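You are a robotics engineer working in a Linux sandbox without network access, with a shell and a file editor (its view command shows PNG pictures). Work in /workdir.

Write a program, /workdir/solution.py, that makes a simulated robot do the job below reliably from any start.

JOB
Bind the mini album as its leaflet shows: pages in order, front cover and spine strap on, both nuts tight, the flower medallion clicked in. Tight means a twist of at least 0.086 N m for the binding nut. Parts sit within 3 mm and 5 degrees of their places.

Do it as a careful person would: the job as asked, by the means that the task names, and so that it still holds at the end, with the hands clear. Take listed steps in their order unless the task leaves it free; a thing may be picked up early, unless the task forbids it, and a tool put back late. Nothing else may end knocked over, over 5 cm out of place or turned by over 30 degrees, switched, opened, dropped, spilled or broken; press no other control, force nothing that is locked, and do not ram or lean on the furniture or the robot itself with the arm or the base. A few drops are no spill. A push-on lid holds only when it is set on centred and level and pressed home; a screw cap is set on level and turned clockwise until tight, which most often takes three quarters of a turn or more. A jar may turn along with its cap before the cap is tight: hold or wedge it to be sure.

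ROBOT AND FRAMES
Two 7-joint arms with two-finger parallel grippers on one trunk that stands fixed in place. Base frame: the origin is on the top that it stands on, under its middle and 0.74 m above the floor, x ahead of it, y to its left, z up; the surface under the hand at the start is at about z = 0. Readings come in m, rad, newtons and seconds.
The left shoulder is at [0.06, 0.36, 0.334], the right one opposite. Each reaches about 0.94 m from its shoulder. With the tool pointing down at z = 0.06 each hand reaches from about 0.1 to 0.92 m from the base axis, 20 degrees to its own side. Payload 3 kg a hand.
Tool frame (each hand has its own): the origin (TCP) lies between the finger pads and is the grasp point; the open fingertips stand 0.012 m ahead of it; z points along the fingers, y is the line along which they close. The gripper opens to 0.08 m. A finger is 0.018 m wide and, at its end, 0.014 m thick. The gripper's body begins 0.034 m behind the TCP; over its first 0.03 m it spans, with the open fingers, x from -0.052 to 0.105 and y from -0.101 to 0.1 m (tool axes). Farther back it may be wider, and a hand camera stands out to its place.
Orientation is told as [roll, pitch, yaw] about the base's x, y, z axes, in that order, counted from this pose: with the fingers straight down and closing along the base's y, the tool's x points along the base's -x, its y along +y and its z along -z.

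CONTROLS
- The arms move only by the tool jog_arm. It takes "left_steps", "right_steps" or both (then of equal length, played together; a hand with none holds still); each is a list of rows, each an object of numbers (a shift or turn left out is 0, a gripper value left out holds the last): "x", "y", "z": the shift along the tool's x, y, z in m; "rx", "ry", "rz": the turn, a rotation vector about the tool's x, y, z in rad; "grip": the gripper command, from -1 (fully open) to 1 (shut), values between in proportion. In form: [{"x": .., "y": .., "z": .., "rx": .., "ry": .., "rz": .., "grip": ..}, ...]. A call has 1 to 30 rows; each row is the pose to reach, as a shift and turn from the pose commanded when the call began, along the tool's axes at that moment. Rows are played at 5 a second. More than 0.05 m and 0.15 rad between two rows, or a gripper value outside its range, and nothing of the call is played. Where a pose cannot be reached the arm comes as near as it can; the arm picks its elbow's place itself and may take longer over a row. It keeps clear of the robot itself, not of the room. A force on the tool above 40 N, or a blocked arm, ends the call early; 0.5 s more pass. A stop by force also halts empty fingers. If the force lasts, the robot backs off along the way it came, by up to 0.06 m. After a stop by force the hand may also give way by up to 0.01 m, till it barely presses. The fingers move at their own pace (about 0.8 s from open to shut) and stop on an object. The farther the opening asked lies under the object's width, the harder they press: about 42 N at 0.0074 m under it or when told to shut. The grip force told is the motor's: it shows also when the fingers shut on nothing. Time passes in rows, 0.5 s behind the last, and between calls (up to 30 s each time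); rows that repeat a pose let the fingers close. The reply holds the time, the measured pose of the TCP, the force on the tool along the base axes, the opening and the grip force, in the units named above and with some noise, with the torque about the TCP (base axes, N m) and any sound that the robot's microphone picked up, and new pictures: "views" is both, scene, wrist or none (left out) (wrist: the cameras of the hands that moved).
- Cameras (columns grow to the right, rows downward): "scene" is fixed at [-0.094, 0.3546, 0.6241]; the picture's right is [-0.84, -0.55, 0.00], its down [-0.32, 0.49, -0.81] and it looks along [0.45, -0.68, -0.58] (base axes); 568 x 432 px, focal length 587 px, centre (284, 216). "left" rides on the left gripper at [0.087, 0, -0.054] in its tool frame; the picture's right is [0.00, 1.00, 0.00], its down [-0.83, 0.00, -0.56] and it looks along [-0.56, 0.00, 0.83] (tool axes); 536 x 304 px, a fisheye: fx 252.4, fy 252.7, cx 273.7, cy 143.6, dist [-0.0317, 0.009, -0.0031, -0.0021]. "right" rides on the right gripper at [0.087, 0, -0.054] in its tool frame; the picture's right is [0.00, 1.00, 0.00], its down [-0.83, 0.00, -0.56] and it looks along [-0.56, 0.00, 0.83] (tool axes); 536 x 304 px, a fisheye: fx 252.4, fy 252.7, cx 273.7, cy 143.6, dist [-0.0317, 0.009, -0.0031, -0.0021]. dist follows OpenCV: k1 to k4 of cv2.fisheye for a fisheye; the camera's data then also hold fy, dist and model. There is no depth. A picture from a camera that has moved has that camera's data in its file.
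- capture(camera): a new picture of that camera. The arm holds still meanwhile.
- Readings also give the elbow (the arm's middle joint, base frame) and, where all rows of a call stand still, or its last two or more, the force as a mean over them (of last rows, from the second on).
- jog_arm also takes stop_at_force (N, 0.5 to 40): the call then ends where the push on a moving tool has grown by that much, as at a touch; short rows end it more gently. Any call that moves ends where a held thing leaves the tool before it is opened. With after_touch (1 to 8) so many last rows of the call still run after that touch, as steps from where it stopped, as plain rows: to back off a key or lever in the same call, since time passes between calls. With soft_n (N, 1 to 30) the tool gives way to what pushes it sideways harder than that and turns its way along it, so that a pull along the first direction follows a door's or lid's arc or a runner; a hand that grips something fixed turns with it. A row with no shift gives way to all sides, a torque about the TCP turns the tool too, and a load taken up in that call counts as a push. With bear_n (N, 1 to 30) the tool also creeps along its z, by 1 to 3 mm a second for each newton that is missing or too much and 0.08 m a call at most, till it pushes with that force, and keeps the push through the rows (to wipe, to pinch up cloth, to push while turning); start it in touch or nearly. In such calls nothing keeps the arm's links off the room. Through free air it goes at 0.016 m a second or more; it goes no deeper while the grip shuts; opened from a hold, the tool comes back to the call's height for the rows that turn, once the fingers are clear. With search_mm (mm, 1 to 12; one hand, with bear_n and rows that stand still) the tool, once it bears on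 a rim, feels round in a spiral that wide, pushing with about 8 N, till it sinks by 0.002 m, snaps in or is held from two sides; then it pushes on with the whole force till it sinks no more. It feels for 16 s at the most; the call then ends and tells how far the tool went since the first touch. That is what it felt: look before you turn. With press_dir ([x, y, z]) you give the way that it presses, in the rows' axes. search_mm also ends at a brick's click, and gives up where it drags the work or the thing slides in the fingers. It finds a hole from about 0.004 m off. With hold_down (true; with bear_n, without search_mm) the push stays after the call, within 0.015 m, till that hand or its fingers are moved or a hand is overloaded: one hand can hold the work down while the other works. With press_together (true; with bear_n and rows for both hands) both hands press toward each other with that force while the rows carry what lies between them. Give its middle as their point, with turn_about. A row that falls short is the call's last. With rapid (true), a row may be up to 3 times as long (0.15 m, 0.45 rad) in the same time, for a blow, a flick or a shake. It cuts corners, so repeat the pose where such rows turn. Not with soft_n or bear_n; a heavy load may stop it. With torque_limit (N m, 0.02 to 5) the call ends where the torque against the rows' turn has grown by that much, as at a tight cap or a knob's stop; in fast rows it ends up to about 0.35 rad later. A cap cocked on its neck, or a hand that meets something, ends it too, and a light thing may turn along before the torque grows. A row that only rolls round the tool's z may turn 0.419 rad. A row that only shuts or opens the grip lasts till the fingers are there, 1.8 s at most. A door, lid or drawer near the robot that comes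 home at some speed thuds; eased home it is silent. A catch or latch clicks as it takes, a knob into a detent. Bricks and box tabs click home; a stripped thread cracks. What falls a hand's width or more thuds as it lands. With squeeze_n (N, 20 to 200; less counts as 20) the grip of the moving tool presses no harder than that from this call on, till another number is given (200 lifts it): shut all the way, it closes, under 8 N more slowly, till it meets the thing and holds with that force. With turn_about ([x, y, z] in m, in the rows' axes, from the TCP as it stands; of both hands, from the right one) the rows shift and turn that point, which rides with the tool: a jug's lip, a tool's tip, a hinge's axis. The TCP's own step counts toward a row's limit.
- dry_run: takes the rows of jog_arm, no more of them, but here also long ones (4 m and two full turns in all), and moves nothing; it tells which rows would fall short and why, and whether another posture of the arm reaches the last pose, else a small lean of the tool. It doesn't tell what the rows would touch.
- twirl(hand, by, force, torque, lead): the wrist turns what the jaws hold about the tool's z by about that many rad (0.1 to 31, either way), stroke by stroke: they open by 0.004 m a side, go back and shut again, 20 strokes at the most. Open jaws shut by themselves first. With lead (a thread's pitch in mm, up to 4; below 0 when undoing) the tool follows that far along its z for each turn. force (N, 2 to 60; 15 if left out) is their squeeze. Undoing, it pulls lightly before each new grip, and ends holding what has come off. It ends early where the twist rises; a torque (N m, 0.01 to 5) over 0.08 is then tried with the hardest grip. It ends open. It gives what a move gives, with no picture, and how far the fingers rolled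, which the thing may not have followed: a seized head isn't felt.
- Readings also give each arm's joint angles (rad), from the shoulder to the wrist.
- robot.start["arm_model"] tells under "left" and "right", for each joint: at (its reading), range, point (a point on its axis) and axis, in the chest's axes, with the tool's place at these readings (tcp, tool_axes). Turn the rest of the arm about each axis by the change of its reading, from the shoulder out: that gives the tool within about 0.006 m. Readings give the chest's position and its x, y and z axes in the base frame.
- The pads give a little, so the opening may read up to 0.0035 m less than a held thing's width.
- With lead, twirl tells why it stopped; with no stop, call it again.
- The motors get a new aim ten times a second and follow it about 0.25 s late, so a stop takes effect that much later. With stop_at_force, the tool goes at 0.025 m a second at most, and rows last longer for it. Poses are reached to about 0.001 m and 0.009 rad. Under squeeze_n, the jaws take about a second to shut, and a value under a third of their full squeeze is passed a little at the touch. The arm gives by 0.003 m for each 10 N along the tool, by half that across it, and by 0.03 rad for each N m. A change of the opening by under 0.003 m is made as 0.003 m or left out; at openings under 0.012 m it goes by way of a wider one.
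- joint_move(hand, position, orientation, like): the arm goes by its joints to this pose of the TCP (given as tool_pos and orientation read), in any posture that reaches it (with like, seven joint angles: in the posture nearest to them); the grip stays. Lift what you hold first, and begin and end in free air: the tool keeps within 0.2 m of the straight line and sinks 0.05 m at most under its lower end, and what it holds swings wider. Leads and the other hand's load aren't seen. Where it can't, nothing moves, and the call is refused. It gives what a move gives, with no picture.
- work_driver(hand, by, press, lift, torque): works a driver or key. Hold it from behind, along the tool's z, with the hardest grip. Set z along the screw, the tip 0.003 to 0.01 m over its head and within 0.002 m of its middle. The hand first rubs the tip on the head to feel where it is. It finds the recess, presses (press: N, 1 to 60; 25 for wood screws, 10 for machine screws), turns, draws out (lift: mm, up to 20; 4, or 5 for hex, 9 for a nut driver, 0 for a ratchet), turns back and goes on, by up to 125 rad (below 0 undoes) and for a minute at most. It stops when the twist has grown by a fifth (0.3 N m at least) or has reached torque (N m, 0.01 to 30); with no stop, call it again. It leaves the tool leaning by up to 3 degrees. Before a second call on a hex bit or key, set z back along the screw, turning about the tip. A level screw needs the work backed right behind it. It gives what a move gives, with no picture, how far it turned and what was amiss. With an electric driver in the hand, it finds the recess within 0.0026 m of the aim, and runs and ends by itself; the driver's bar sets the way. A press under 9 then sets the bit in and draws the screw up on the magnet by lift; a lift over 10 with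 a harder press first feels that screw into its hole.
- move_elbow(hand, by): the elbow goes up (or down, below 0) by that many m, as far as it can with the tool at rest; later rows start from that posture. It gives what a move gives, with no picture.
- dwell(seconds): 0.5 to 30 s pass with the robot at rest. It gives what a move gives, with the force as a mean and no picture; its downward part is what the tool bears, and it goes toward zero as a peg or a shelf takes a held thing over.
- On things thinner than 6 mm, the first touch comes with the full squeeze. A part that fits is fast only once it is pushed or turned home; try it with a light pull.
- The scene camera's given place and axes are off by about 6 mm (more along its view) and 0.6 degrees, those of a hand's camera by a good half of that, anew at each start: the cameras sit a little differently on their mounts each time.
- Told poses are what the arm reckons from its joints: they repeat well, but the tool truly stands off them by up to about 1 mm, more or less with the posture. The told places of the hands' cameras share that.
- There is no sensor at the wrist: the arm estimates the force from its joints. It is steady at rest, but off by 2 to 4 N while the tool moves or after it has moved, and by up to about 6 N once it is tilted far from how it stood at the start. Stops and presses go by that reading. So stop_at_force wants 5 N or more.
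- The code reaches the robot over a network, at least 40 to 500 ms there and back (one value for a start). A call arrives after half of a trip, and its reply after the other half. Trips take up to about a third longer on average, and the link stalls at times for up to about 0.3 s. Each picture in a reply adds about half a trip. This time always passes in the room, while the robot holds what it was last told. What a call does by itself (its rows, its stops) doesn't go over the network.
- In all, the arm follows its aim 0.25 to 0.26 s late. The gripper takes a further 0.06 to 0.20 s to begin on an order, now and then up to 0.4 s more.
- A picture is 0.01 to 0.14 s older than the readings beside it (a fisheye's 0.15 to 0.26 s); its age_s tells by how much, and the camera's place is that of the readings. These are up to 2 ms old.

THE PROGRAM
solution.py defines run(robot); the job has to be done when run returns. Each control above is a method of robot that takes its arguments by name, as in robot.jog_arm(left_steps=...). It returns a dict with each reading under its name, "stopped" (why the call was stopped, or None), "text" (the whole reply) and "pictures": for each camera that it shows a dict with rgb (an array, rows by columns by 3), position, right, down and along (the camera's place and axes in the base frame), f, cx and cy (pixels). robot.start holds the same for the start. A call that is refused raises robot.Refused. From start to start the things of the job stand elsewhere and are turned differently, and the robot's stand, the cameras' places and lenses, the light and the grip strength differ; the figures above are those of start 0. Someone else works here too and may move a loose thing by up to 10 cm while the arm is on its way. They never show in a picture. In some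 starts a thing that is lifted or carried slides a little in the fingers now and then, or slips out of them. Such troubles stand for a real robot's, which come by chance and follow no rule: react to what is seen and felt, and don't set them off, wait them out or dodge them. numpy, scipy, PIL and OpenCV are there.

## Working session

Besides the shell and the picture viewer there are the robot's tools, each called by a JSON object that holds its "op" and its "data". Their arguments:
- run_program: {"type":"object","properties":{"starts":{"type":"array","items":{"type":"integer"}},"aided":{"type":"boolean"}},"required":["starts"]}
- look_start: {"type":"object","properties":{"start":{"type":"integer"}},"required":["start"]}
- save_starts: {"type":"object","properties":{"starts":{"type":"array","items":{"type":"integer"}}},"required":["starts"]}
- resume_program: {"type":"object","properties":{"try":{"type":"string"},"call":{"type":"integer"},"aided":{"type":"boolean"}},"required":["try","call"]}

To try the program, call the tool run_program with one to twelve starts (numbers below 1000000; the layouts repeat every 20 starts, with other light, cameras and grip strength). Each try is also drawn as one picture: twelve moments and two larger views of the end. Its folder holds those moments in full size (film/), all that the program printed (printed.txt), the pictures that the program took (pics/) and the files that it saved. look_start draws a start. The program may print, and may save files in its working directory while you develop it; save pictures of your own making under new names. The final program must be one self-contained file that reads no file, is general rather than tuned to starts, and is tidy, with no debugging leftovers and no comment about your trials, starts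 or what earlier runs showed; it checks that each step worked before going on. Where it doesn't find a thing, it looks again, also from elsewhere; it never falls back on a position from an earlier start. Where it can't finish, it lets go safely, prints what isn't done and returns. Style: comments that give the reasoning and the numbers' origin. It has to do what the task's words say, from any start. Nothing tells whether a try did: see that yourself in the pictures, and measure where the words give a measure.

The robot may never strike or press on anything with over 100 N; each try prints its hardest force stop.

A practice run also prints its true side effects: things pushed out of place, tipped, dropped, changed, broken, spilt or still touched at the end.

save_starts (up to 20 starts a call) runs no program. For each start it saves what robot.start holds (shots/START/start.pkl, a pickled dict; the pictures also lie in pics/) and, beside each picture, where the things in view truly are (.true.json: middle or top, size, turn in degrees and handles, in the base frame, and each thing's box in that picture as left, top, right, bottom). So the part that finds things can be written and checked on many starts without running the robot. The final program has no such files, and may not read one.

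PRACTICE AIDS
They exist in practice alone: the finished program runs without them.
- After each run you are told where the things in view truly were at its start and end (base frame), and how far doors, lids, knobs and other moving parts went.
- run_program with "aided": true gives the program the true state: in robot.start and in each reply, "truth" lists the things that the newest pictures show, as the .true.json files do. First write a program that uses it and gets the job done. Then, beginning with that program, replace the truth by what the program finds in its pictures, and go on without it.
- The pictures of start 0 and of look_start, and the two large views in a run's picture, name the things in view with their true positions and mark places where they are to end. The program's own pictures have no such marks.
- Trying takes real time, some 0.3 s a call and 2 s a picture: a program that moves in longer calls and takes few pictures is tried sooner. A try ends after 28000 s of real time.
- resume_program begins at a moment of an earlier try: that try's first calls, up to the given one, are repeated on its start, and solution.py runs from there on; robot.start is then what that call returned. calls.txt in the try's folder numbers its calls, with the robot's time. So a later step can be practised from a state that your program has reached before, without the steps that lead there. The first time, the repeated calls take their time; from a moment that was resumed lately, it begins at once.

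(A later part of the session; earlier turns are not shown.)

```bash
cd /workdir && cat s/a_head.py s/b_view.py s/c_shapes.py s/c_tkit.py
```

```text
"""Bind the mini album: pages in the leaflet's order, front cover, strap, two nuts, medallion.

Lengths are metres, angles radians, all in the base frame unless said otherwise. A hand's pose is
[x, y, z, yaw, pitch, roll]; at yaw 0 the hand camera rides behind the fingers and looks along +x.
A positive pitch lifts the camera side. A part's pose is a 4 x 4 matrix.
"""
from contextlib import suppress
from dataclasses import dataclass
from itertools import chain, groupby, islice, product

import cv2
import numpy as np
from scipy.spatial.transform import Rotation

MM = 0.001


class Trouble(Exception):
    """A step did not work out; the text says which."""


class Missing(Trouble):
    """A part is not to be seen from any viewpoint."""


def frame(pose):
    """The 4 x 4 matrix of [x, y, z, yaw, pitch, roll]; angles left out are zero."""
    pose = np.r_[pose, np.zeros(6 - len(pose))]
    matrix = np.eye(4)
    matrix[:3, :3] = Rotation.from_euler("ZYX", pose[3:]).as_matrix()
    matrix[:3, 3] = pose[:3]
    return matrix


def pose_of(matrix):
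    return np.r_[matrix[:3, 3], Rotation.from_matrix(matrix[:3, :3]).as_euler("ZYX")]


def apply(matrix, points):
    return np.asarray(points) @ matrix[:3, :3].T + matrix[:3, 3]


def wrap(angle):
    return (angle + np.pi) % (2 * np.pi) - np.pi


def at_height(pose, z):
    return np.r_[pose[:2], z, pose[3:]]


def turned(pose, angle):
    return pose + np.array([0, 0, 0, angle, 0, 0])


def gap(a, b):
    """Distance of two places as seen from above."""
    return float(np.hypot(a[0] - b[0], a[1] - b[1]))


def level(pose, z):
    """The frame at the same place and yaw, level and at height z."""
    x, y, _, yaw, _, _ = pose_of(pose)
    return frame([x, y, z, yaw])


def apart(a, b):
    """Distance of two frames as seen from above."""
    return gap(a[:2, 3], b[:2, 3])


def turn_between(a, b):
    return pose_of(np.linalg.inv(a) @ b)[3]


def tilt_of(pose):
    return np.arccos(min(1, pose[2, 2]))


# ------------------------------------------------------------------------------------ pictures

CAMERA = np.array([-0.087, 0, 0.054])  # its place on the hand, from the robot's data sheet


class View:
    """A picture of a hand camera (fisheye), with the geometry to measure in it."""

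    def __init__(self, picture, hand_pose, mount):
        # The camera's place follows from the hand's reading, so that seeing and moving share
        # their errors.
        self.hand = frame(hand_pose)
        self.told = Rotation.from_matrix(np.array([picture["right"], picture["down"], picture["along"]]).T)
        self.focal = np.array([picture["f"], picture["fy"]])
        self.centre = np.array([picture["cx"], picture["cy"]])
        self.distortion = np.r_[picture["dist"][::-1], 1]
        self.remount(mount)
        # On a logarithmic scale a shadow only adds a constant; the 12 keeps the grain of dark
        # pixels small. The grey top fills most of any picture and gives the colour cast.
        shades = np.log(picture["rgb"].astype(np.float32) + 12)
        tints = (shades - shades.mean(2, keepdims=True))[(picture["rgb"].min(2) > 40)
                                                         & (picture["rgb"].max(2) < 240)][::7]
        cast = np.zeros(3, np.float32)
        for radius in (0.25, 0.15, 0.1, 0.06, 0.06):
            near = np.linalg.norm(tints - cast, axis=1) < radius
            cast = np.median(tints[near], axis=0) if near.any() else cast
        self.shades = shades - cast

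    def remount(self, mount):
        """Correct the camera's nominal pose by a shift on the hand and a turn about its own axes."""
        self.place = apply(self.hand, CAMERA + mount[:3])
        self.axes = (self.told * Rotation.from_rotvec(mount[3:])).as_matrix()

    def project(self, points):
        local = (points - self.place) @ self.axes
        sideways = np.hypot(local[..., 0], local[..., 1]) + 1e-12
        angle = np.arctan2(sideways, local[..., 2])
        scale = angle * np.polyval(self.distortion, np.minimum(angle, 1.3) ** 2) / sideways
        return local[..., :2] * scale[..., None] * self.focal + self.centre

    def sample(self, points):
        """Log colours at a two-dimensional array of points, and which of them are in view."""
        pixels = self.project(points).astype(np.float32)
        height, width = self.shades.shape[:2]
        seen = (pixels > 1).all(-1) & (pixels[..., 0] < width - 2) & (pixels[..., 1] < height - 2)
        seen &= np.linalg.norm((pixels - self.centre) / self.focal, axis=-1) < 0.98  # image circle
        return cv2.remap(self.shades, pixels, None, cv2.INTER_CUBIC, borderMode=cv2.BORDER_REPLICATE), seen


FIXED = 1e-5  # the spread of an unknown that is not to change


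def solve(residuals, spread):
    """Robust least squares. Residuals come in standard deviations; `spread` is how far each
    unknown is expected to be from zero."""
    spread = np.asarray(spread, float)
    x = np.zeros(len(spread))
    for turn in range(8):
        miss = residuals(x)
        slopes = np.array([residuals(x + d) - miss for d in np.eye(len(x)) * 1e-6]).T / 1e-6
        tolerance = max(2.0, np.median(np.abs(miss)) * 0.7 ** turn * 3)
        weights = 1 / (1 + (miss / tolerance) ** 2)
        normal = slopes.T @ (weights[:, None] * slopes) + np.diag(spread ** -2)
        x -= np.linalg.solve(normal, slopes.T @ (weights * miss) + x / spread ** 2)
    return x


def line(start, end, count, normal, weight=1.0):
    """Edge features (x, y, z, normal x, normal y, weight) along a straight edge, in mm."""
    return [(*(np.add(start, np.subtract(end, start) * t)), 0, *normal, weight)
            for t in (np.arange(count) + 0.5) / count]


def circle(x, y, radius, count, weight=1.0, z=0):
    angles = np.arange(count) * 2 * np.pi / count
    return [(x + radius * c, y + radius * s, z, c, s, weight) for c, s in zip(np.cos(angles), np.sin(angles))]


def outline(x, y, along, across, weight):
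    return (line((-x, y), (x, y), along, (0, 1), weight) + line((-x, -y), (x, -y), along, (0, -1), weight)
            + line((x, -y), (x, y), across, (1, 0), weight) + line((-x, -y), (-x, y), across, (-1, 0), weight))


class Shape:
    """What a part shows on its top face: spots (motifs, holes) and edges, in mm from its middle.

    A spot is (x, y, radius, +1 if lighter than its ground or -1 if darker, weight).
    """

    def __init__(self, spots, edges):
        self.spots = np.array(spots, float).reshape(-1, 5) * [MM, MM, MM, 1, 1]
        self.edges = np.array(edges, float).reshape(-1, 6) * [MM, MM, MM, 1, 1, 1]

    def find_spots(self, view, pose):
        """Where the spots' centres appear, in the part's frame, and which were found."""
        steps = np.linspace(-1.8, 1.8, 25)
        patch = np.dstack([*np.meshgrid(steps, steps), np.zeros((25, 25))]).reshape(-1, 3)
        reach = np.linalg.norm(patch, axis=1)
        centres = np.c_[self.spots[:, :2], np.zeros(len(self.spots))]
        for _ in range(2):
            points = centres[:, None] + patch * self.spots[:, 2, None, None]
            shades, seen = view.sample(apply(pose, points))
            grey = np.exp(shades).mean(2)
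            ring = (reach > 1.35) & (reach < 1.8)
            # The ground is a slope, as the hand's own soft shadow often crosses the part.
            terms = np.c_[patch[:, :2], np.ones(len(patch))]
            ground = np.linalg.lstsq(terms[ring], np.log(grey[:, ring]).T, rcond=None)[0].T @ terms.T
            signal = (grey / np.exp(ground) - 1) * self.spots[:, 3, None]
            peak = np.percentile(signal[:, reach < 1.2], 92, axis=1)
            mass = np.clip(signal - 0.3 * peak[:, None], 0, None) * (reach < 1.4)
            centres = (mass[..., None] * points).sum(1) / (mass.sum(1)[:, None] + 1e-12)
        found = seen.all(1) & (peak > 0.02) & (peak > 1.5 * np.median(np.abs(signal[:, ring]), axis=1))
        return centres, found

    def find_edges(self, view, pose, reach):
        """Where the edges appear, within `reach` along their normals, and which were found."""
        normals = np.c_[self.edges[:, 3:5], np.zeros(len(self.edges))]
        tangents = np.cross([0, 0, 1], normals)
        steps = np.linspace(-1, 1, 41) * (reach + MM)
        points = self.edges[:, None, :3] + normals[:, None] * steps[:, None]
        strips = [view.sample(apply(pose, points + tangents[:, None] * t * MM)) for t in (-0.7, 0, 0.7)]
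        colours = np.mean([np.exp(shades) for shades, _ in strips], axis=0)
        slope = np.linalg.norm(np.gradient(colours, axis=1), axis=2) / colours.mean((1, 2))[:, None]
        slope = cv2.GaussianBlur(slope, (0, 1), 0.25 * MM / (steps[1] - steps[0]))
        crest = (slope > np.roll(slope, 1, 1)) & (slope >= np.roll(slope, -1, 1))
        crest[:, [0, -1]] = False
        merit = slope * crest * np.exp(-(steps / reach) ** 2)
        rows, best = np.arange(len(slope)), merit.argmax(1).clip(1, 39)
        before, top, after = (slope[rows, best + k] for k in (-1, 0, 1))
        shift = steps[best] + (steps[1] - steps[0]) * (after - before) / (4 * top - 2 * before - 2 * after + 1e-12)
        found = strips[1][1].all(1) & crest[rows, best] & (top / (steps[1] - steps[0]) * MM > 0.06)
        return self.edges[:, :3] + normals * shift[:, None], found

    def matches(self, view, pose, reach=1.5 * MM):
        """Each feature found as: model point, its pixel, and the weighted pixel direction in
        which it counts. Also the share of all features that lie where the pose puts them."""
        points, pixels, ways, good = [], [], [], []
        if len(self.spots):
            seen_at, found = self.find_spots(view, pose)
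            model = np.c_[self.spots[:, :2], np.zeros(len(found))]
            for way in np.eye(2):
                points.append(model[found])
                pixels.append(view.project(apply(pose, seen_at[found])))
                ways.append(way * self.spots[found, 4:])
            good.append(found & (self.slack(view, pose, model, seen_at) < 1))
        seen_at, found = self.find_edges(view, pose, reach)
        model, along = self.edges[:, :3], np.c_[-self.edges[:, 4], self.edges[:, 3], 0 * found] * MM
        tangent = view.project(apply(pose, model + along)) - view.project(apply(pose, model))
        across = tangent[:, ::-1] * [1, -1] / np.linalg.norm(tangent, axis=1)[:, None]
        points.append(model[found])
        pixels.append(view.project(apply(pose, seen_at[found])))
        ways.append((across * self.edges[:, 5:])[found])
        good.append(found & (self.slack(view, pose, model, seen_at) < 1))
        return np.vstack(points), np.vstack(pixels), np.vstack(ways), np.concatenate(good).mean()

    @staticmethod
    def slack(view, pose, model, seen_at):
        """Misfit in units of what counts as a match: 0.6 mm or 0.8 pixels, whichever is more."""
        pixels = np.linalg.norm(view.project(apply(pose, model)) - view.project(apply(pose, seen_at)), axis=1)
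        return np.minimum(pixels / 0.8, np.linalg.norm(model - seen_at, axis=1) / (0.6 * MM))

    def fit(self, views, pose, spread):
        """The pose that fits the views best, near the given one, and the share that matches.

        `spread` tells how far off the given pose may be: in the part's x, y, z, yaw, pitch, roll.
        """
        change = np.zeros(6)
        for reach in (3 * MM, 1.5 * MM, MM):
            found = [self.matches(view, pose @ frame(change), reach) for view in views]
            if sum(len(f[0]) for f in found) < 6:
                return pose, 0.0
            change = solve(lambda x: misfit(views, found, pose @ frame(x)), spread)
        pose = pose @ frame(change)
        return pose, min(self.matches(view, pose, MM)[3] for view in views)

    def best_fit(self, views, guesses, spread):
        """The best of the fits from several guesses, as a fit only finds what is within 3 mm."""
        best = guesses[0], 0.0
        for guess in guesses:
            pose, share = self.fit(views, guess, spread)
            if share > best[1] + 0.1:  # the likelier guesses come first
                best = pose, share
            if best[1] > 0.85:
                break
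        return best

    def triangulate(self, sightings, spread):
        """The one pose that explains several sightings (view, pose), and its share."""
        views, found = zip(*((view, self.matches(view, pose)) for view, pose in sightings))
        pose = sightings[0][1]
        return self.fit(views, pose @ frame(solve(lambda x: misfit(views, found, pose @ frame(x)), spread)), spread)


class GlassFace(Shape):
    """A disc of glass in a brass rim: on each ray from its middle, the edge is where the picture
    first turns yellow. That holds even when the disc leans."""

    def find_edges(self, view, pose, reach):
        normals = np.c_[self.edges[:, 3:5], np.zeros(len(self.edges))]
        steps = np.linspace(-9, 7, 49) * MM
        shades, seen = view.sample(apply(pose, self.edges[:, None, :3] + normals[:, None] * steps[:, None]))
        yellow = cv2.GaussianBlur(shades[..., 1] - shades[..., 2], (0, 1), 1.0)
        yellow -= np.median(yellow[:, :8])
        peak = np.minimum(yellow.max(1), 0.5)
        yellow -= 0.5 * peak[:, None]
        rows, first = np.arange(len(yellow)), (yellow > 0).argmax(1)
        before, after = yellow[rows, first - 1], yellow[rows, first]
        shift = steps[first] - (steps[1] - steps[0]) * after / (after - before + 1e-9)
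        return self.edges[:, :3] + normals * shift[:, None], seen.all(1) & (peak > 0.2) & (first > 0)


class Lump(Shape):
    """A part that has fallen over. The middle of its brass, as its template gives it, is all that
    can be measured."""

    def __init__(self):
        super().__init__([], [])

    def fit(self, views, pose, spread):
        return pose, 1.0

    def triangulate(self, sightings, spread):
        def misses(shift):  # in pixels
            return np.concatenate([view.project(first[:3, 3] + shift) - view.project(pose[:3, 3])
                                   for view, pose in sightings])

        first = sightings[0][1]
        shift = solve(misses, spread[:3])
        return frame(shift) @ first, float(np.abs(misses(shift)).max() < 5)


class Barrel(Lump):
    """A nut on its side. Its x is its bore, whose mouth shows as a dark spot on one of the faces."""

    def fit(self, views, pose, spread):
        turns = [frame([0, 0, 0, yaw]) for yaw in np.arange(0, 2 * np.pi, 0.1)]
        mouths = np.array([apply(pose @ turn, np.array(circle(5.3, 0, 0.8, 6))[:, :3] * MM) for turn in turns])
        shades = [view.sample(mouths)[0].mean((1, 2)) for view in views]
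        return pose @ turns[np.min([shade - np.median(shade) for shade in shades], axis=0).argmin()], 1.0


def misfit(views, found, pose):
    """Residuals of matched features; a good one is placed to about 0.25 pixels."""
    return np.concatenate([((view.project(apply(pose, points)) - pixels) * ways).sum(1) / 0.25
                           for view, (points, pixels, ways, _) in zip(views, found)])


# ----------------------------------------------------------------------------------------- kit
# Sizes and colours were measured on the kit. A card's frame has x along its length and y toward
# its spine; every part's origin lies in the middle of its top face.

POSTS = np.array([[32, 21, 0], [-32, 21, 0]]) * MM  # on the back cover; also the cards' holes
POST_TIP = 0.024
SOCKET = np.array([0, -8, 0]) * MM  # the medallion's hole in the front cover
# Log ratios of red to green and of green to blue, with the grey top as neutral.
TINTS = {"red": (0.76, -0.06), "green": (-0.32, 0.28), "yellow": (0.24, 0.76),
         "purple": (0.32, -0.47), "navy": (-0.11, -0.22)}
CREAM, BRASS, FLOWERS = (0.08, 0.14), (0.26, 0.69), (0.14, 0.03)


def box(x, y0, y1, band=0):
    """Points of a rectangle, in mm; with `band`, of a strip that wide around it instead."""
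    grid = np.mgrid[-x - band:x + band + 0.1, y0 - band:y1 + band + 0.1].reshape(2, -1).T
    outside = np.maximum(np.abs(grid[:, 0]) - x, np.maximum(y0 - grid[:, 1], grid[:, 1] - y1))
    return grid[outside > 1.5] if band else grid


def ring(inner, outer):
    grid = np.mgrid[-outer:outer + 0.1:0.5, -outer:outer + 0.1:0.5].reshape(2, -1).T
    return grid[(np.hypot(*grid.T) >= inner) & (np.hypot(*grid.T) <= outer)]


@dataclass(eq=False)
class Part:
    name: str
    length: float
    width: float  # between the fingers
    thickness: float
    rest: float  # height of its top where the kit presents it
    seat: float  # and in the finished album
    period: float  # the turn after which it looks the same; 0 if it is round
    shape: Shape  # for measuring it
    template: list  # for finding it: (cue, weight, points in mm)
    least: float  # merit (template score plus share of matched features) that tells it from other things
    tint: tuple  # the median colour of the template's field
    field: np.ndarray
    tilts: tuple = (FIXED, FIXED)  # the pitch and roll that are likely, where pictures can tell them

    @property
    def long(self):
        return self.length > 0.05

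    @property
    def opening(self):
        """Of the fingers as they go round it: 7 mm to spare on each side."""
        return self.width + 0.014


def card(name, colour, motif, phase, thickness, seat):
    """A page or cover, printed with a staggered 12.5 mm lattice of light (+1) or dark motifs."""
    grid = np.array([(12.5 * row, 6.25 * (row % 2) + 12.5 * column)
                     for row in range(-3, 4) for column in range(-3, 3)]) + phase
    grid = grid[(grid[:, 1] > -23) & (grid[:, 1] < (8 if colour else 19))]
    if colour == "navy":  # no motifs in the medallion's ring
        grid = grid[np.hypot(grid[:, 0], grid[:, 1] + 8) > 21]
    spots = [(x, y, 3.2, motif, 1) for x, y in grid]
    # Edges and holes have depth, which shifts them in a slanted view; they count little.
    edges = outline(50, 29, 5, 3, 0.03)
    template = [("dots", 0.5 * motif, grid), ("dots", -0.5 * motif, np.r_[grid + [6, 0], grid - [6, 0]])]
    if colour:  # the colour ends at the plain spine; the card waits on rails 0.016 high
        spots += [(x, 21, 2.8, -1, 0.03) for x in (-32, 32)]
        edges += line((-50, 12.5), (50, 12.5), 4, (0, 1), 0.03)
        template += [(colour, 0.7, box(48, -27, 10)), (colour, -0.7, box(50, -29, 12.5, 8))]
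    else:
        template += [("pale", 0.6, box(46, -25, 25, 3.5)), ("pale", -0.6, box(50, -29, 29, 6))]
    rest = 0.016 + thickness if colour else seat
    return Part(name, 0.1, 0.058, thickness, rest, seat, 2 * np.pi, Shape(spots, edges), template, 1.55,
                TINTS.get(colour, CREAM), box(46, -25, 8), (0.05, 0.05))


def fallen(part, width, height, period, shape, inner, outer, margin):
    """A brass part that has fallen over. Its origin is the middle of its body, at this height."""
    template = [("metal", 0.5, inner), ("metal", 0.5, outer), ("metal", -1, margin)]
    return Part(f"fallen {part.name}", part.length, width, height, height, FRONT.seat + height, period, shape,
                template, 1.5 if part.long else 1.65, BRASS, inner)


BACK = card("back cover", None, -1, (0.4, 4.0), 0.0027, 0.0027)
CARDS = [  # in the order of the leaflet's steps 2 to 6
    card("red page", "red", 1, (0.55, -0.3), 0.0024, 0.0051),
    card("green page", "green", 1, (-0.9, -0.3), 0.0024, 0.0075),
    card("yellow page", "yellow", -1, (-0.9, -0.3), 0.0024, 0.0099),
    card("purple page", "purple", 1, (0.55, -0.3), 0.0024, 0.0123),
    card("front cover", "navy", 1, (-0.9, -0.3), 0.003, 0.0153)]
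FRONT = CARDS[-1]
STRAP = Part("spine strap", 0.09, 0.008, 0.002, 0.018, 0.0173, np.pi,
             Shape([(x, 0, 3, -1, 1) for x in (-32, 32)], outline(45, 6.5, 8, 1, 0.3)),
             [("brass", 0.7, box(43, -5, 5)), ("brass", -0.8, box(45, -6.5, 6.5, 6)),
              ("dark", 0.5, np.r_[ring(0, 1.5) + [32, 0], ring(0, 1.5) - [32, 0]])], 1.6,
             BRASS, box(43, -5, 5), (0.07, FIXED))
NUT = Part("binding nut", 0.016, 0.016, 0.012, 0.020, 0.0293, 0,
           Shape([(0, 0, 2.6, -1, 1)], circle(0, 0, 7.7, 12, 0.2, z=-1)),  # its top is chamfered
           [("brass", 0.7, ring(3.5, 7)), ("brass", -0.8, ring(11, 14)), ("dark", 0.5, ring(0, 1.5))], 1.7,
           BRASS, ring(3.5, 7))
MEDALLION = Part("flower medallion", 0.026, 0.026, 0.0106, 0.0236, 0.0236, 0,  # its top is the rim's
                 GlassFace([], circle(0, 0, 10.8, 32)),
                 [("gilt", 0.8, ring(11, 14)), ("gilt", -0.8, ring(0, 7)), ("gilt", -0.2, ring(17, 20)),
                  ("face", 0.6, ring(0, 7)), ("face", -0.4, ring(11.5, 14))], 1.3,
                 FLOWERS, ring(0, 7), (0.3, 0.3))
FALLEN = {STRAP: fallen(STRAP, 0.011, 0.0065, np.pi, Lump(), box(42, -2, 2), box(47, -6, 6), box(49, -10, 10, 5)),
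          NUT: fallen(NUT, 0.016, 0.008, np.pi, Barrel(), ring(0, 7), ring(0, 11), ring(14, 17)),
          MEDALLION: fallen(MEDALLION, 0.026, 0.007, 0, Lump(), ring(0, 12), ring(0, 17), ring(20, 23))}

# What shows clearly of a part between the fingers, where that is not all of its top.
IN_HAND = {NUT: Shape([(0, 0, 2.6, -1, 1)], circle(0, 0, 2.6, 8, 0.1)),
           STRAP: Shape([], line((-45, -6), (-45, 6), 6, (1, 0)) + circle(-32, 0, 3, 8, 0.5)
                        + line((-44, 6.5), (-22, 6.5), 2, (0, 1)) + line((-44, -6.5), (-22, -6.5), 2, (0, 1)))}


def cues(view, middle, half, z, cell):
    """Maps of what tells parts apart, seen from above on the plane at height z."""
    xs, ys = (np.arange(m - h, m + h, cell) for m, h in zip(middle, half))
    points = np.dstack([*np.meshgrid(xs, ys, indexing="ij"), np.full((len(xs), len(ys)), z)])
    shades, seen = view.sample(points)

    def blur(image, size):
        return cv2.GaussianBlur(image, (0, 0), size * MM / cell)

    def ramp(value, span):
        return np.clip(value / span, 0, 1)

    light, tint = shades.mean(2), -np.diff(shades, axis=2)
    red, yellow = tint[..., 0], tint[..., 1]
    smooth, dots = blur(tint, 2), blur(light, 1.5) - blur(light, 4.5)
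    maps = {name: np.exp(-((smooth - colour) ** 2).sum(2) / (0.45 * np.hypot(*colour)) ** 2)
            for name, colour in TINTS.items()}
    maps["dots"] = np.clip(dots / (2.5 * blur(np.abs(dots), 10) + 0.01), -1, 1)
    maps["pale"] = ramp(light - blur(light, 25) + yellow, 0.25)
    # Brass is yellow, or white where it mirrors a lamp.
    glare = ramp(light - blur(light, 12) - 0.1, 0.15) * ramp(0.2 - np.abs(red), 0.1)
    maps["brass"] = np.maximum(ramp(yellow - 0.22, 0.25) * (red > -0.05), glare)
    maps["metal"] = ramp(np.minimum(yellow - 0.2, yellow - red - 0.05), 0.25)  # wood is as red as yellow
    maps["gilt"] = ramp(yellow - 0.1, 0.4)
    maps["dark"] = np.clip((blur(light, 3.5) - blur(light, 1)) / 0.2, -1, 1)
    maps["face"] = ramp(red - np.abs(yellow - 0.05) + 0.1, 0.15)  # pink flowers on grey
    return points, {name: (image * seen).astype(np.float32) for name, image in maps.items()}


def sweep(view, part, middle, half, z):
    """Level poses at which the part's template suits the picture: (score, pose), best first."""
    cell = 2 if part.width > 0.03 else 1  # mm
    points, maps = cues(view, middle, half, z, cell * MM)
    size = int(max(np.abs(spots).max() for _, _, spots in part.template) * 1.2 / cell) + 2
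    peaks = []
    for yaw in np.arange(0, part.period, 0.04 * cell) if part.long else [0]:
        kernels = {cue: np.zeros((2 * size + 1, 2 * size + 1), np.float32) for cue, _, _ in part.template}
        for cue, weight, spots in part.template:
            cells = np.round(spots @ frame([0, 0, 0, yaw])[:2, :2].T / cell).astype(int) + size
            np.add.at(kernels[cue], tuple(cells.T), weight / len(spots))
        score = sum(cv2.filter2D(maps[cue], -1, kernel, borderType=cv2.BORDER_CONSTANT)
                    for cue, kernel in kernels.items())
        tops = np.argwhere((score == cv2.dilate(score, np.ones((5, 5)))) & (score > part.least - 1))
        peaks += [(score[i, j], np.r_[points[i, j], yaw]) for i, j in tops]
    kept = []
    for score, pose in sorted(peaks, key=lambda peak: -peak[0])[:300]:
        if all(gap(pose, other) > 8 * MM or abs(wrap(pose[3] - other[3])) > 0.4 for _, other in kept):
            kept.append((score, pose))
    return [(score, frame(pose)) for score, pose in kept[:4] if score > kept[0][0] - 0.4]


def posts_stand(view, pose):
    """Whether the back cover's posts are on the side where this pose puts them."""
    def contrast(feet):
        shafts = apply(pose, feet[:, None] + np.outer(np.linspace(0.003, 0.019, 9), [0, 0, 1]))
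        shades = view.sample(shafts)[0]
        return np.mean(shades[..., 0] - 2 * shades[..., 2])  # darker and yellower than the card
    return contrast(POSTS) > contrast(-POSTS)


def holes_show(view, pose):
    """How much less blue a card's holes are than its spine, be they empty or filled with brass.

    Half a turn on, the card's print looks much the same; the holes tell which way it lies.
    """
    inside, around = (view.sample(apply(pose, POSTS[:, None] + np.pad(ring(*radii) * MM, [(0, 0), (0, 1)])))[0]
                      for radii in ((0, 2), (5, 7)))
    return np.clip(np.median(around[..., 2], axis=1) - inside[..., 2].mean(1), 0, 0.5).min()


def on_posts(view, pose):
    """Whether both posts stand out of a card's holes.

    Brass has a log ratio of red to blue that is 0.6 above the spine's. The spine is sampled where
    the posts' mirror images would be.
    """
    def brass(heights):
        shades = view.sample(apply(pose, POSTS[:, None] + np.outer(heights, [0, 0, 1])))[0]
        return np.mean(shades[..., 0] - shades[..., 2], axis=1)
    heights = np.linspace(0.004, POST_TIP - pose[2, 3] - MM, 6)
    return np.all(brass(heights) - brass(-heights - 0.004) > 0.3)


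def collar_up(views, pose):
    """Whether a nut stands on its head. Seen against the ground, the far edge of its top is 7 mm
    from the bore, that of its collar 6.3 mm."""
    def radius(view):
        away = pose[:2, 3] - view.place[:2]
        angles = np.arctan2(away[1], away[0]) + np.linspace(-0.6, 0.6, 9)
        rays = np.c_[np.cos(angles), np.sin(angles), 0 * angles][:, None] * np.arange(4.5, 9.6, 0.1)[:, None]
        yellow = np.exp(view.sample(pose[:3, 3] + rays * MM)[0]).mean(0) @ [1, 0, -1]
        yellow -= yellow[-5:].mean()
        return 4.5 + 0.1 * np.clip(yellow / yellow[3:10].mean(), 0, 1).sum()
    return np.mean([radius(view) for view in views]) < 6.7


def has_colour(view, part, pose):
    """Whether what lies at this pose has the part's own colour.

    The cards and brass differ by 0.4 or more from what they could be mistaken for, the medallion's
    face by 0.09 from a gilt disc of the kit next door. From afar brass often mirrors a lamp.
    """
    if part.tint is BRASS and view.hand[2, 3] > 0.15:
        return True
    shades, seen = view.sample(apply(pose, np.pad(part.field * MM, [(0, 0), (0, 1)]))[None])
    tolerance = 0.06 if part is MEDALLION else 0.3
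    return seen.any() and gap(np.median(-np.diff(shades[seen]), axis=0), part.tint) < tolerance


def locate(view, part, middle, half, z, allowance=0):
    """Where the part may lie within `half` of `middle`: (merit, pose), best first."""
    # Only a long part shows its height in one picture.
    spread = [0.005, 0.005, *((0.004, 0.1) if part.long else (FIXED, FIXED)), *part.tilts]
    found = []
    for score, guess in sweep(view, part, middle, half, z):
        pose, share = part.shape.fit([view], guess, spread)
        merit = score + share + allowance + (holes_show(view, pose) if part in CARDS else 0)
        if (share > 0.4 and merit > part.least and has_colour(view, part, pose)
                and (part is not BACK or posts_stand(view, pose))):
            found.append((merit, pose))
    return sorted(found, key=lambda lead: -lead[0])
```

```bash
cd /workdir && cat s/d_motion.py s/e_hand.py
```

```text
# ---------------------------------------------------------------------------------------- arms

TOOL_AXES = np.diag([-1.0, 1.0, -1.0])  # the tool's axes at yaw = pitch = roll = 0
CARRY_Z = 0.065  # a held part clears the tallest kit part (0.035) and has little way to fall
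LOW_Z = 0.135  # up to here the upper arm does not lean far back
HIGH_Z = 0.17  # fingertips clear the glue brush (0.122) of the kit next door
NEXT_KIT = 0.118  # that kit begins this far left of the leftmost card's middle
WALL_Y = -0.535  # the nearest that the side wall comes; the hand spans 0.1, the elbow 0.095
TIPS = 0.012  # the fingertips stand this far ahead of the TCP
TOUCH = 8  # N; the force reading is off by up to 4 N in motion
# Shares of the safety margins. A plan keeps all of them, so that it still holds when things have
# shifted by some millimetres.
AMPLE, SCANT = 1.0, 0.25
# Lowest corners of the camera and of the gripper's body, from the robot's data sheet; the body's
# rounded front counts as 0.01 less.
BODY = np.array([[-0.105, 0, 0.042], [-0.05, 0.05, 0.04], [-0.05, -0.05, 0.04],
                 [0, 0.1, 0.034], [0, -0.1, 0.034], [0.042, 0, 0.034]])


class Arm:
    """One arm: its kinematics, routes that the robot has checked, and moves to given poses."""

    def __init__(self, robot, side):
        self.robot, self.side, self.reading = robot, side, robot.start
        model = robot.start["arm_model"][side]
        chest = np.array(robot.start["chest position"])
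        self.zero, self.limits = np.array(model["at"]), np.array(model["range"])
        self.axes, self.pivots = np.array(model["axis"]), np.array(model["point"]) + chest
        self.tcp, self.tool = np.array(model["tcp"]) + chest, np.array(model["tool_axes"]).T
        self.base = self.pivots[0, :2]
        self.row = None  # frame of the leftmost card on the rails, once it has been seen
        self.load = None  # the part in the fingers
        self.pose = self.unwind(self.measured())  # the commanded pose, which rows start from

    def read(self, name):
        return self.reading[f"{self.side}_{name}"]

    def measured(self):
        return np.r_[self.read("tool_pos"), self.read("orientation")[::-1]]

    # ----- what the arm can do

    def wrist_roll(self, pose):
        """Joint 7 for this pose, with the elbow upright and the tool about vertical."""
        away = pose[:2] - self.base
        return self.axes[0, 2] * (np.arctan2(away[1], away[0]) - pose[3])

    def unwind(self, pose):
        """The same pose with the one yaw, of those a full turn apart, that suits joint 7."""
        pose = np.array(pose, float)
        off = self.wrist_roll(pose) - self.limits[6].mean()
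        pose[3] += self.axes[0, 2] * (off - wrap(off))
        return pose

    def forward(self, joints):
        """TCP, tool axes, and each joint's axis and pivot at these joint angles."""
        turns = Rotation.from_rotvec(self.axes * (joints - self.zero)[:, None]).as_matrix()
        turn, shift, axes, pivots = np.eye(3), np.zeros(3), [], []
        for axis, pivot, own in zip(self.axes, self.pivots, turns):
            axes.append(turn @ axis)
            pivots.append(turn @ pivot + shift)
            shift, turn = turn @ (pivot - own @ pivot) + shift, turn @ own
        return turn @ self.tcp + shift, turn @ self.tool, np.array(axes), np.array(pivots)

    def posture(self, pose):
        """Joint angles for this pose with the elbow upright (joint 3 at zero), or None."""
        roll = self.wrist_roll(pose)
        joints = np.array([roll + self.axes[0, 2] * pose[3], 0.3, 0, 2.0, 0, 1.0, roll])
        wanted, free = frame(pose)[:3, :3] @ TOOL_AXES, [0, 1, 3, 4, 5, 6]
        for _ in range(25):
            tcp, tool, axes, pivots = self.forward(joints)
            miss = np.r_[pose[:3] - tcp, Rotation.from_matrix(wanted @ tool.T).as_rotvec()]
            if np.linalg.norm(miss) < 2 * MM:
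                return joints
            jacobian = np.c_[np.cross(axes, tcp - pivots), axes].T[:, free]
            step = np.linalg.solve(jacobian.T @ jacobian + 1e-4 * np.eye(6), jacobian.T @ miss)
            joints[free] += step * min(1, 0.5 / np.abs(step).max())
        return None

    def at_ease(self, pose, spare):
        """Whether no joint is near its end, where the elbow would swing out, blind to the room;
        nor the elbow near straight, nor the wrist near flipping over."""
        joints = self.posture(pose)
        if joints is None:
            return False
        room = np.minimum(joints - self.limits[:, 0], self.limits[:, 1] - joints)
        return (room.min() > 0.06 * spare and room[6] > 0.15 + 0.1 * spare
                and joints[3] > 0.5 + 0.1 * spare and abs(joints[4]) < 2.1 - 0.15 * spare)

    def has_room(self, pose, spare):
        """Whether the hand keeps clear of the robot, of the posts' tips and of the tall things."""
        body, wrist = apply(frame(pose), BODY), apply(frame(pose), [0, 0, 0.27])
        other, margin = self.base * [1, -1], 0.005 * spare
        # The radii round the mast and the arms' bases are those at which the robot refuses a move.
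        pillars = [([wrist], other, 0.205), ([pose], (0, 0), 0.105)]
        if pose[2] < HIGH_Z:
            pillars += [(body, (0, 0), 0.035), (body, self.base, 0.11), (body, other, 0.11)]
        if body[:, 2].min() < 0.02 + margin or any(gap(point, centre) < radius + margin
                                                   for points, centre, radius in pillars for point in points):
            return False
        if self.row is None:
            return True
        # The leaflet leans away from 0.074 beyond the cards' middles, by 27 degrees. The glue
        # brush stands 0.135 or more left of the row, and from 0.01 before its middle line on.
        x, y, _ = apply(np.linalg.inv(self.row), body).T + margin
        z = body[:, 2]
        return bool(np.all((x < 0.065 + 0.5 * z) & ((y < NEXT_KIT) | (x < -0.025) | (z > 0.135))))

    def can(self, first, *others, spare=SCANT):
        """Whether the hand can take the first pose, and go on from it to each of the others."""
        shift = self.unwind(first) - first
        return all(self.has_room(pose, spare) and self.at_ease(pose + shift, spare) for pose in (first, *others))

    # ----- moves

    def rows(self, poses):
        """Rows for jog_arm; a turn keeps growing beyond half a turn instead of flipping."""
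        axes = frame(self.pose)[:3, :3] @ TOOL_AXES
        rows, last = [], np.zeros(3)
        for pose in poses:
            turn = Rotation.from_matrix(axes.T @ frame(pose)[:3, :3] @ TOOL_AXES).as_rotvec()
            other = turn * (1 - 2 * np.pi / max(np.linalg.norm(turn), 1e-9))
            last = min(turn, other, key=lambda t: np.linalg.norm(t - last))
            values = np.r_[axes.T @ (pose[:3] - self.pose[:3]), last]
            rows.append(dict(zip(("x", "y", "z", "rx", "ry", "rz"), map(float, values))))
        return rows

    def drive(self, control, goal, **arguments):
        """Call a control that moves the hand; returns whether it got to the goal without a stop."""
        self.reading = control(**arguments)
        # A press may leave the tool some millimetres short of its aim, but never sideways.
        done = not self.reading["stopped"] and gap(self.measured(), goal) < 6 * MM
        done = done and abs(self.measured()[2] - goal[2]) < 15 * MM
        self.pose = np.array(goal, float) if done else self.unwind(self.measured())
        return done

    def jog(self, poses, openings=(), **options):
        """Play up to 30 poses, the first ones with these openings (None keeps the last)."""
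        rows = self.rows(poses)
        for row, opening in zip(rows, openings):
            if opening is not None:
                row["grip"] = float(np.clip(1 - 2 * opening / 0.08, -1, 1))
        return self.drive(self.robot.jog_arm, poses[-1], **{self.side + "_steps": rows}, **options)

    def move(self, *goals, step=0.04, opening=None, **options):
        """Straight moves through the goals, in rows of at most `step` and 0.13 rad."""
        poses, last = [], self.pose
        for goal in goals:
            change = np.array(goal) - last
            count = int(np.ceil(max(np.linalg.norm(change[:3]) / step, np.linalg.norm(change[3:]) / 0.13)))
            poses += [last + change * (i + 1) / count for i in range(count)]
            last = np.array(goal, float)
        poses.append(last)
        return all(self.jog(poses[i:i + 30], [opening], **options) for i in range(0, len(poses), 30))

    # ----- routes

    def clear(self, poses):
        """The robot's own word on whether it can follow these poses without meeting itself."""
        try:
            reply = self.robot.dry_run(**{self.side + "_steps": self.rows(poses)})
        except self.robot.Refused:
            return False
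        return "fall short" not in reply["text"]

    def ways(self, goal, z):
        """Ways to the goal: up to z, across and down. They differ in where the hand turns, and in
        how far they bulge away from the mast and from the arm's own base."""
        a, b = at_height(self.pose, max(self.pose[2], z)), at_height(goal, max(goal[2], z))
        for wide, bulge, (begin, end) in product((0, 0.05, 0.11), (0, 0.06), ((0.5, 1), (0.25, 0.75), (0.25, 0.5))):
            # The hand is 0.2 m wide, so it turns on the part of the way that is farther from the
            # leaflets, which stand beyond the pages.
            if a[0] < b[0]:
                begin, end = 1 - end, 1 - begin
            radius = min(0.33, gap(a, self.base), gap(b, self.base)) + wide
            way = [a]
            for part in (0.25, 0.5, 0.75):
                place = a[:3] + part * (b[:3] - a[:3])
                place[0] += np.clip(0.27 - place[0], 0, bulge)  # never up to the pages
                away = place[:2] - self.base
                place[:2] = self.base + away * max(1, radius / np.linalg.norm(away))
                share = np.clip((part - begin) / (end - begin), 0, 1)
                way.append(np.r_[place, a[3:] + share * (b[3:] - a[3:])])
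            yield way + [b, goal]

    def arrive(self, done):
        if not done:
            raise Trouble(f"the {self.side} hand stopped on its way ({self.reading['stopped']})")
        return True

    def glide(self, goal, opening):
        """Go by rows, as low as may be."""
        for way in self.ways(goal, np.clip(max(self.pose[2], goal[2]), CARRY_Z, HIGH_Z)):
            if self.can(*way[:0:-1]) and self.clear(way):
                return self.arrive(self.move(*way, opening=opening))
        return False

    def sweeps_clear(self, first, last):
        """Whether the arm has room as its joints go straight from one posture to another.

        Neither hand nor elbow may bulge toward the wall, and the hand has to stay about upright.
        """
        poses, elbows = [], []
        for joints in np.linspace(first, last, 12):
            tcp, tool, _, pivots = self.forward(joints)
            poses.append(np.r_[tcp, Rotation.from_matrix(tool @ TOOL_AXES).as_euler("ZYX")])
            elbows.append(pivots[3, 1])
        _, y, z, _, pitch, roll = np.transpose(poses)
        limits = ((y, WALL_Y + 0.15, 0.02), (np.array(elbows), WALL_Y + 0.115, 0.005), (z, CARRY_Z, 0.005),
                  (-np.hypot(pitch, roll), 0, 0.2))
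        return (all(values.min() > min(least, values[0], values[-1]) - slack for values, least, slack in limits)
                and all(self.has_room(pose, 0) for pose in poses[1:]))

    def gates(self, pose, heights):
        """Where a swing may begin or end: at a high pose itself, else over it at one of these
        heights. There the hand is best level, and 0.32 from the base, where it can be."""
        if pose[2] > LOW_Z:
            gates = [pose, at_height(pose, pose[2] + 0.06)]
        else:
            away = pose[:2] - self.base
            outer = np.r_[self.base + away * max(1, 0.32 / np.linalg.norm(away)), pose[2:]]
            gates = [at_height(gate, max(z, pose[2])) for gate in (np.r_[outer[:4], 0, 0], outer, pose) for z in heights]
        return [gate for gate in gates if self.can(gate, (gate + pose) / 2)]

    def swing(self, goal, opening):
        """Go by the joints, which sets the elbow upright. The last stretch is left to rows, as low
        down the wrist is nearly straight and the robot may choose quite another posture."""
        ends = self.gates(goal, (HIGH_Z, LOW_Z))
        for start in self.gates(self.pose, (0.105, LOW_Z)) if ends else ():
            self.arrive(self.move(start))
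            for end in ends:
                joints = self.posture(end)
                if self.sweeps_clear(self.read("joint angles"), joints):
                    with suppress(self.robot.Refused):
                        self.arrive(self.drive(self.robot.joint_move, end, hand=self.side, position=end[:3].tolist(),
                                               orientation=wrap(end[:2:-1]).tolist(), like=joints.tolist()))
                        return self.arrive(self.move(goal, opening=opening))
        return False

    def drifted(self):
        return abs(self.read("joint angles")[2]) > 0.5

    def travel(self, goal, opening=None):
        """Go to a pose by a checked route; returns False if there is none.

        Under rows joint 3 drifts, near the mast and wherever the upper arm passes the vertical.
        Then the wrist runs into its ends, and when the hand rises the elbow goes toward the wall.
        """
        goal = self.unwind(goal)
        if self.drifted():
            self.drive(self.robot.move_elbow, self.pose, hand=self.side, by=0.3)
        reset = self.drifted() and self.load is None and gap(self.pose, goal) > 0.1
        high = max(self.pose[2], goal[2]) > LOW_Z
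        routes = (self.swing, self.glide) if reset or high else (self.glide, self.swing)
        return self.can(goal) and any(route(goal, opening) for route in routes)

    def park(self):
        """Out of the other arm's way: high up, straight ahead of the own shoulder."""
        home = np.r_[0.40, self.base[1], 0.5, 0, 0, 0]
        return np.linalg.norm(self.pose - home) < 0.01 or self.travel(home)


class Hand(Arm):
    """An arm with its camera and gripper."""

    def __init__(self, robot, side, leads):
        super().__init__(robot, side)
        self.leads = leads  # where loose parts may lie; the hand adds those that it lets go
        self.mount = np.zeros(6)  # the camera's error on its mount; see calibrate
        self.held = None  # the load's pose in the hand's frame
        self.origin = None  # and where it was taken from
        self.snapped = False  # whether a snap was heard during one of its moves

    def drive(self, control, goal, **arguments):
        done = super().drive(control, goal, **arguments)
        self.snapped = self.snapped or "snap" in self.reading["text"]
        self.check_load()
        return done

    def check_load(self):
        part = self.load
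        if part and not self.grips(part):
            self.let_go(part.thickness)
            raise Trouble(f"the {part.name} has slipped out of the fingers")

    def look(self):
        # A picture is up to 0.26 s old, so the arm has to be at rest for a moment first.
        self.reading = self.robot.dwell(seconds=0.5)
        self.check_load()
        return View(self.robot.capture(camera=self.side)["pictures"][self.side], self.measured(), self.mount)

    def calibrate(self, sightings):
        """Find the mount at which each card stays in one place, level and at its known height.

        `sightings` maps a card to a list of (view, pose).
        """
        cards = [(frame(np.r_[pose_of(seen[0][1])[:2], part.rest, pose_of(seen[0][1])[3]]),
                  [view for view, _ in seen], [part.shape.matches(view, pose) for view, pose in seen])
                 for part, seen in sightings.items()]
        views = {view for _, seen_in, _ in cards for view in seen_in}

        def residuals(x):
            for view in views:
                view.remount(x[:6])
            return np.concatenate([misfit(seen_in, found, pose @ frame(change))
                                   for (pose, seen_in, found), change in zip(cards, x[6:].reshape(-1, 4))])

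        # The data sheet puts the mount's error at some 4 mm and 6 mrad.
        self.mount = solve(residuals, [0.004] * 3 + [0.006] * 3 + [0.02, 0.02, 0.0001, 0.1] * len(cards))[:6]

    def approach(self, goal, *lifts):
        """Come down in steps to the last of these heights over the goal.

        Joint friction leaves the hand up to 0.7 mm off, much the same while it keeps moving one
        way, so each step makes up for the error of the one before.
        """
        bias = np.zeros(6)
        for lift in lifts:
            aim = self.unwind(at_height(goal, goal[2] + lift))
            if not self.move(aim - bias, step=0.015, stop_at_force=TOUCH):
                raise Trouble("the hand met something on its way down")
            bias += wrap(self.measured() - aim)
        return self.unwind(goal) - bias

    def lower(self, goal):
        """Come down to the goal, or till something stops the hand."""
        with suppress(Trouble):
            self.move(self.approach(goal, 0.02, 0.01, 0.005), step=0.0015, stop_at_force=TOUCH)

    def rise(self, z=CARRY_Z):
        if self.pose[2] < z:
            self.move(at_height(self.pose, min(z, self.pose[2] + 0.012)), step=0.004)
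            self.move(at_height(self.pose, z), step=0.02)

    def shut(self, squeeze):
        self.jog([self.pose] * 4, [0], squeeze_n=squeeze)

    def open(self, width):
        self.jog([self.pose] * 2, [width])

    def let_go(self, z):
        """Open the fingers, and note that their load should now lie under them at height z."""
        part, self.load = self.load, None
        self.leads[part].insert(0, level(frame(self.measured()) @ self.held, z))
        self.open(part.opening)
        self.rise()

    def grips(self, part):
        """Whether the fingers press, at an opening that suits this part; the pads give by 1 to 3.5 mm."""
        return abs(self.read("opening") + MM - part.width) < 0.004 and self.read("finger_force") > 8

    def see_load(self, view, state="carried"):
        """Measure the part in the fingers anew; returns its pose.

        The camera tells a small part's direction well and its distance poorly, so `state` says
        how it can have moved: "taken" (to the middle between the fingers), "carried" (down) or
        "pushed" (for the strap: tipped by a post).
        """
        part, last = self.load, view.hand @ self.held
        if part in CARDS:
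            spread, lifts, tips = [0.005, 0.002, 0.004, 0.05, 0.1, 0.02], (0, -3, 3), np.array([0, 0.07, 0.16, 0.3])
        elif state == "taken":
            spread, lifts, tips = [0.0005, 0.002, 0.0005] + [FIXED] * 3, (0,), np.zeros(1)
        elif state == "pushed" and part is STRAP:  # it can tip till its end meets the cover
            most = (last[2, 3] - part.seat + MM) / 0.045
            spread, lifts, tips = [FIXED] * 4 + [0.1, FIXED], (0,), np.linspace(0, most, 3)
        else:
            spread, lifts, tips = [FIXED, FIXED, 0.003] + [FIXED] * 3, (0, -2.5, -5), np.zeros(1)
        guesses = [last @ frame([0, 0, lift * MM, 0, sign * tip]) for tip in tips for sign in {1, -1 if tip else 1}
                   for lift in lifts]
        pose, share = IN_HAND.get(part, part.shape).best_fit([view], guesses, spread)
        if part is MEDALLION and state == "taken":  # its seeming size is no guide to its distance
            ray = last[:3, 3] - view.place
            pose[:3, 3] -= ray * (ray @ (pose - last)[:3, 3]) / (ray @ ray)
        # A small part shows so little that a fit far from all guesses is a false one.
        _, _, lift, _, tip, _ = pose_of(np.linalg.inv(last) @ pose)
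        likely = min(lifts) - 2 < lift / MM < max(lifts) + 2 and abs(tip) < tips[-1] + 0.03
        if share < 0.4 or not (likely or part in CARDS):
            return last
        self.held = np.linalg.inv(view.hand) @ pose
        return pose
```

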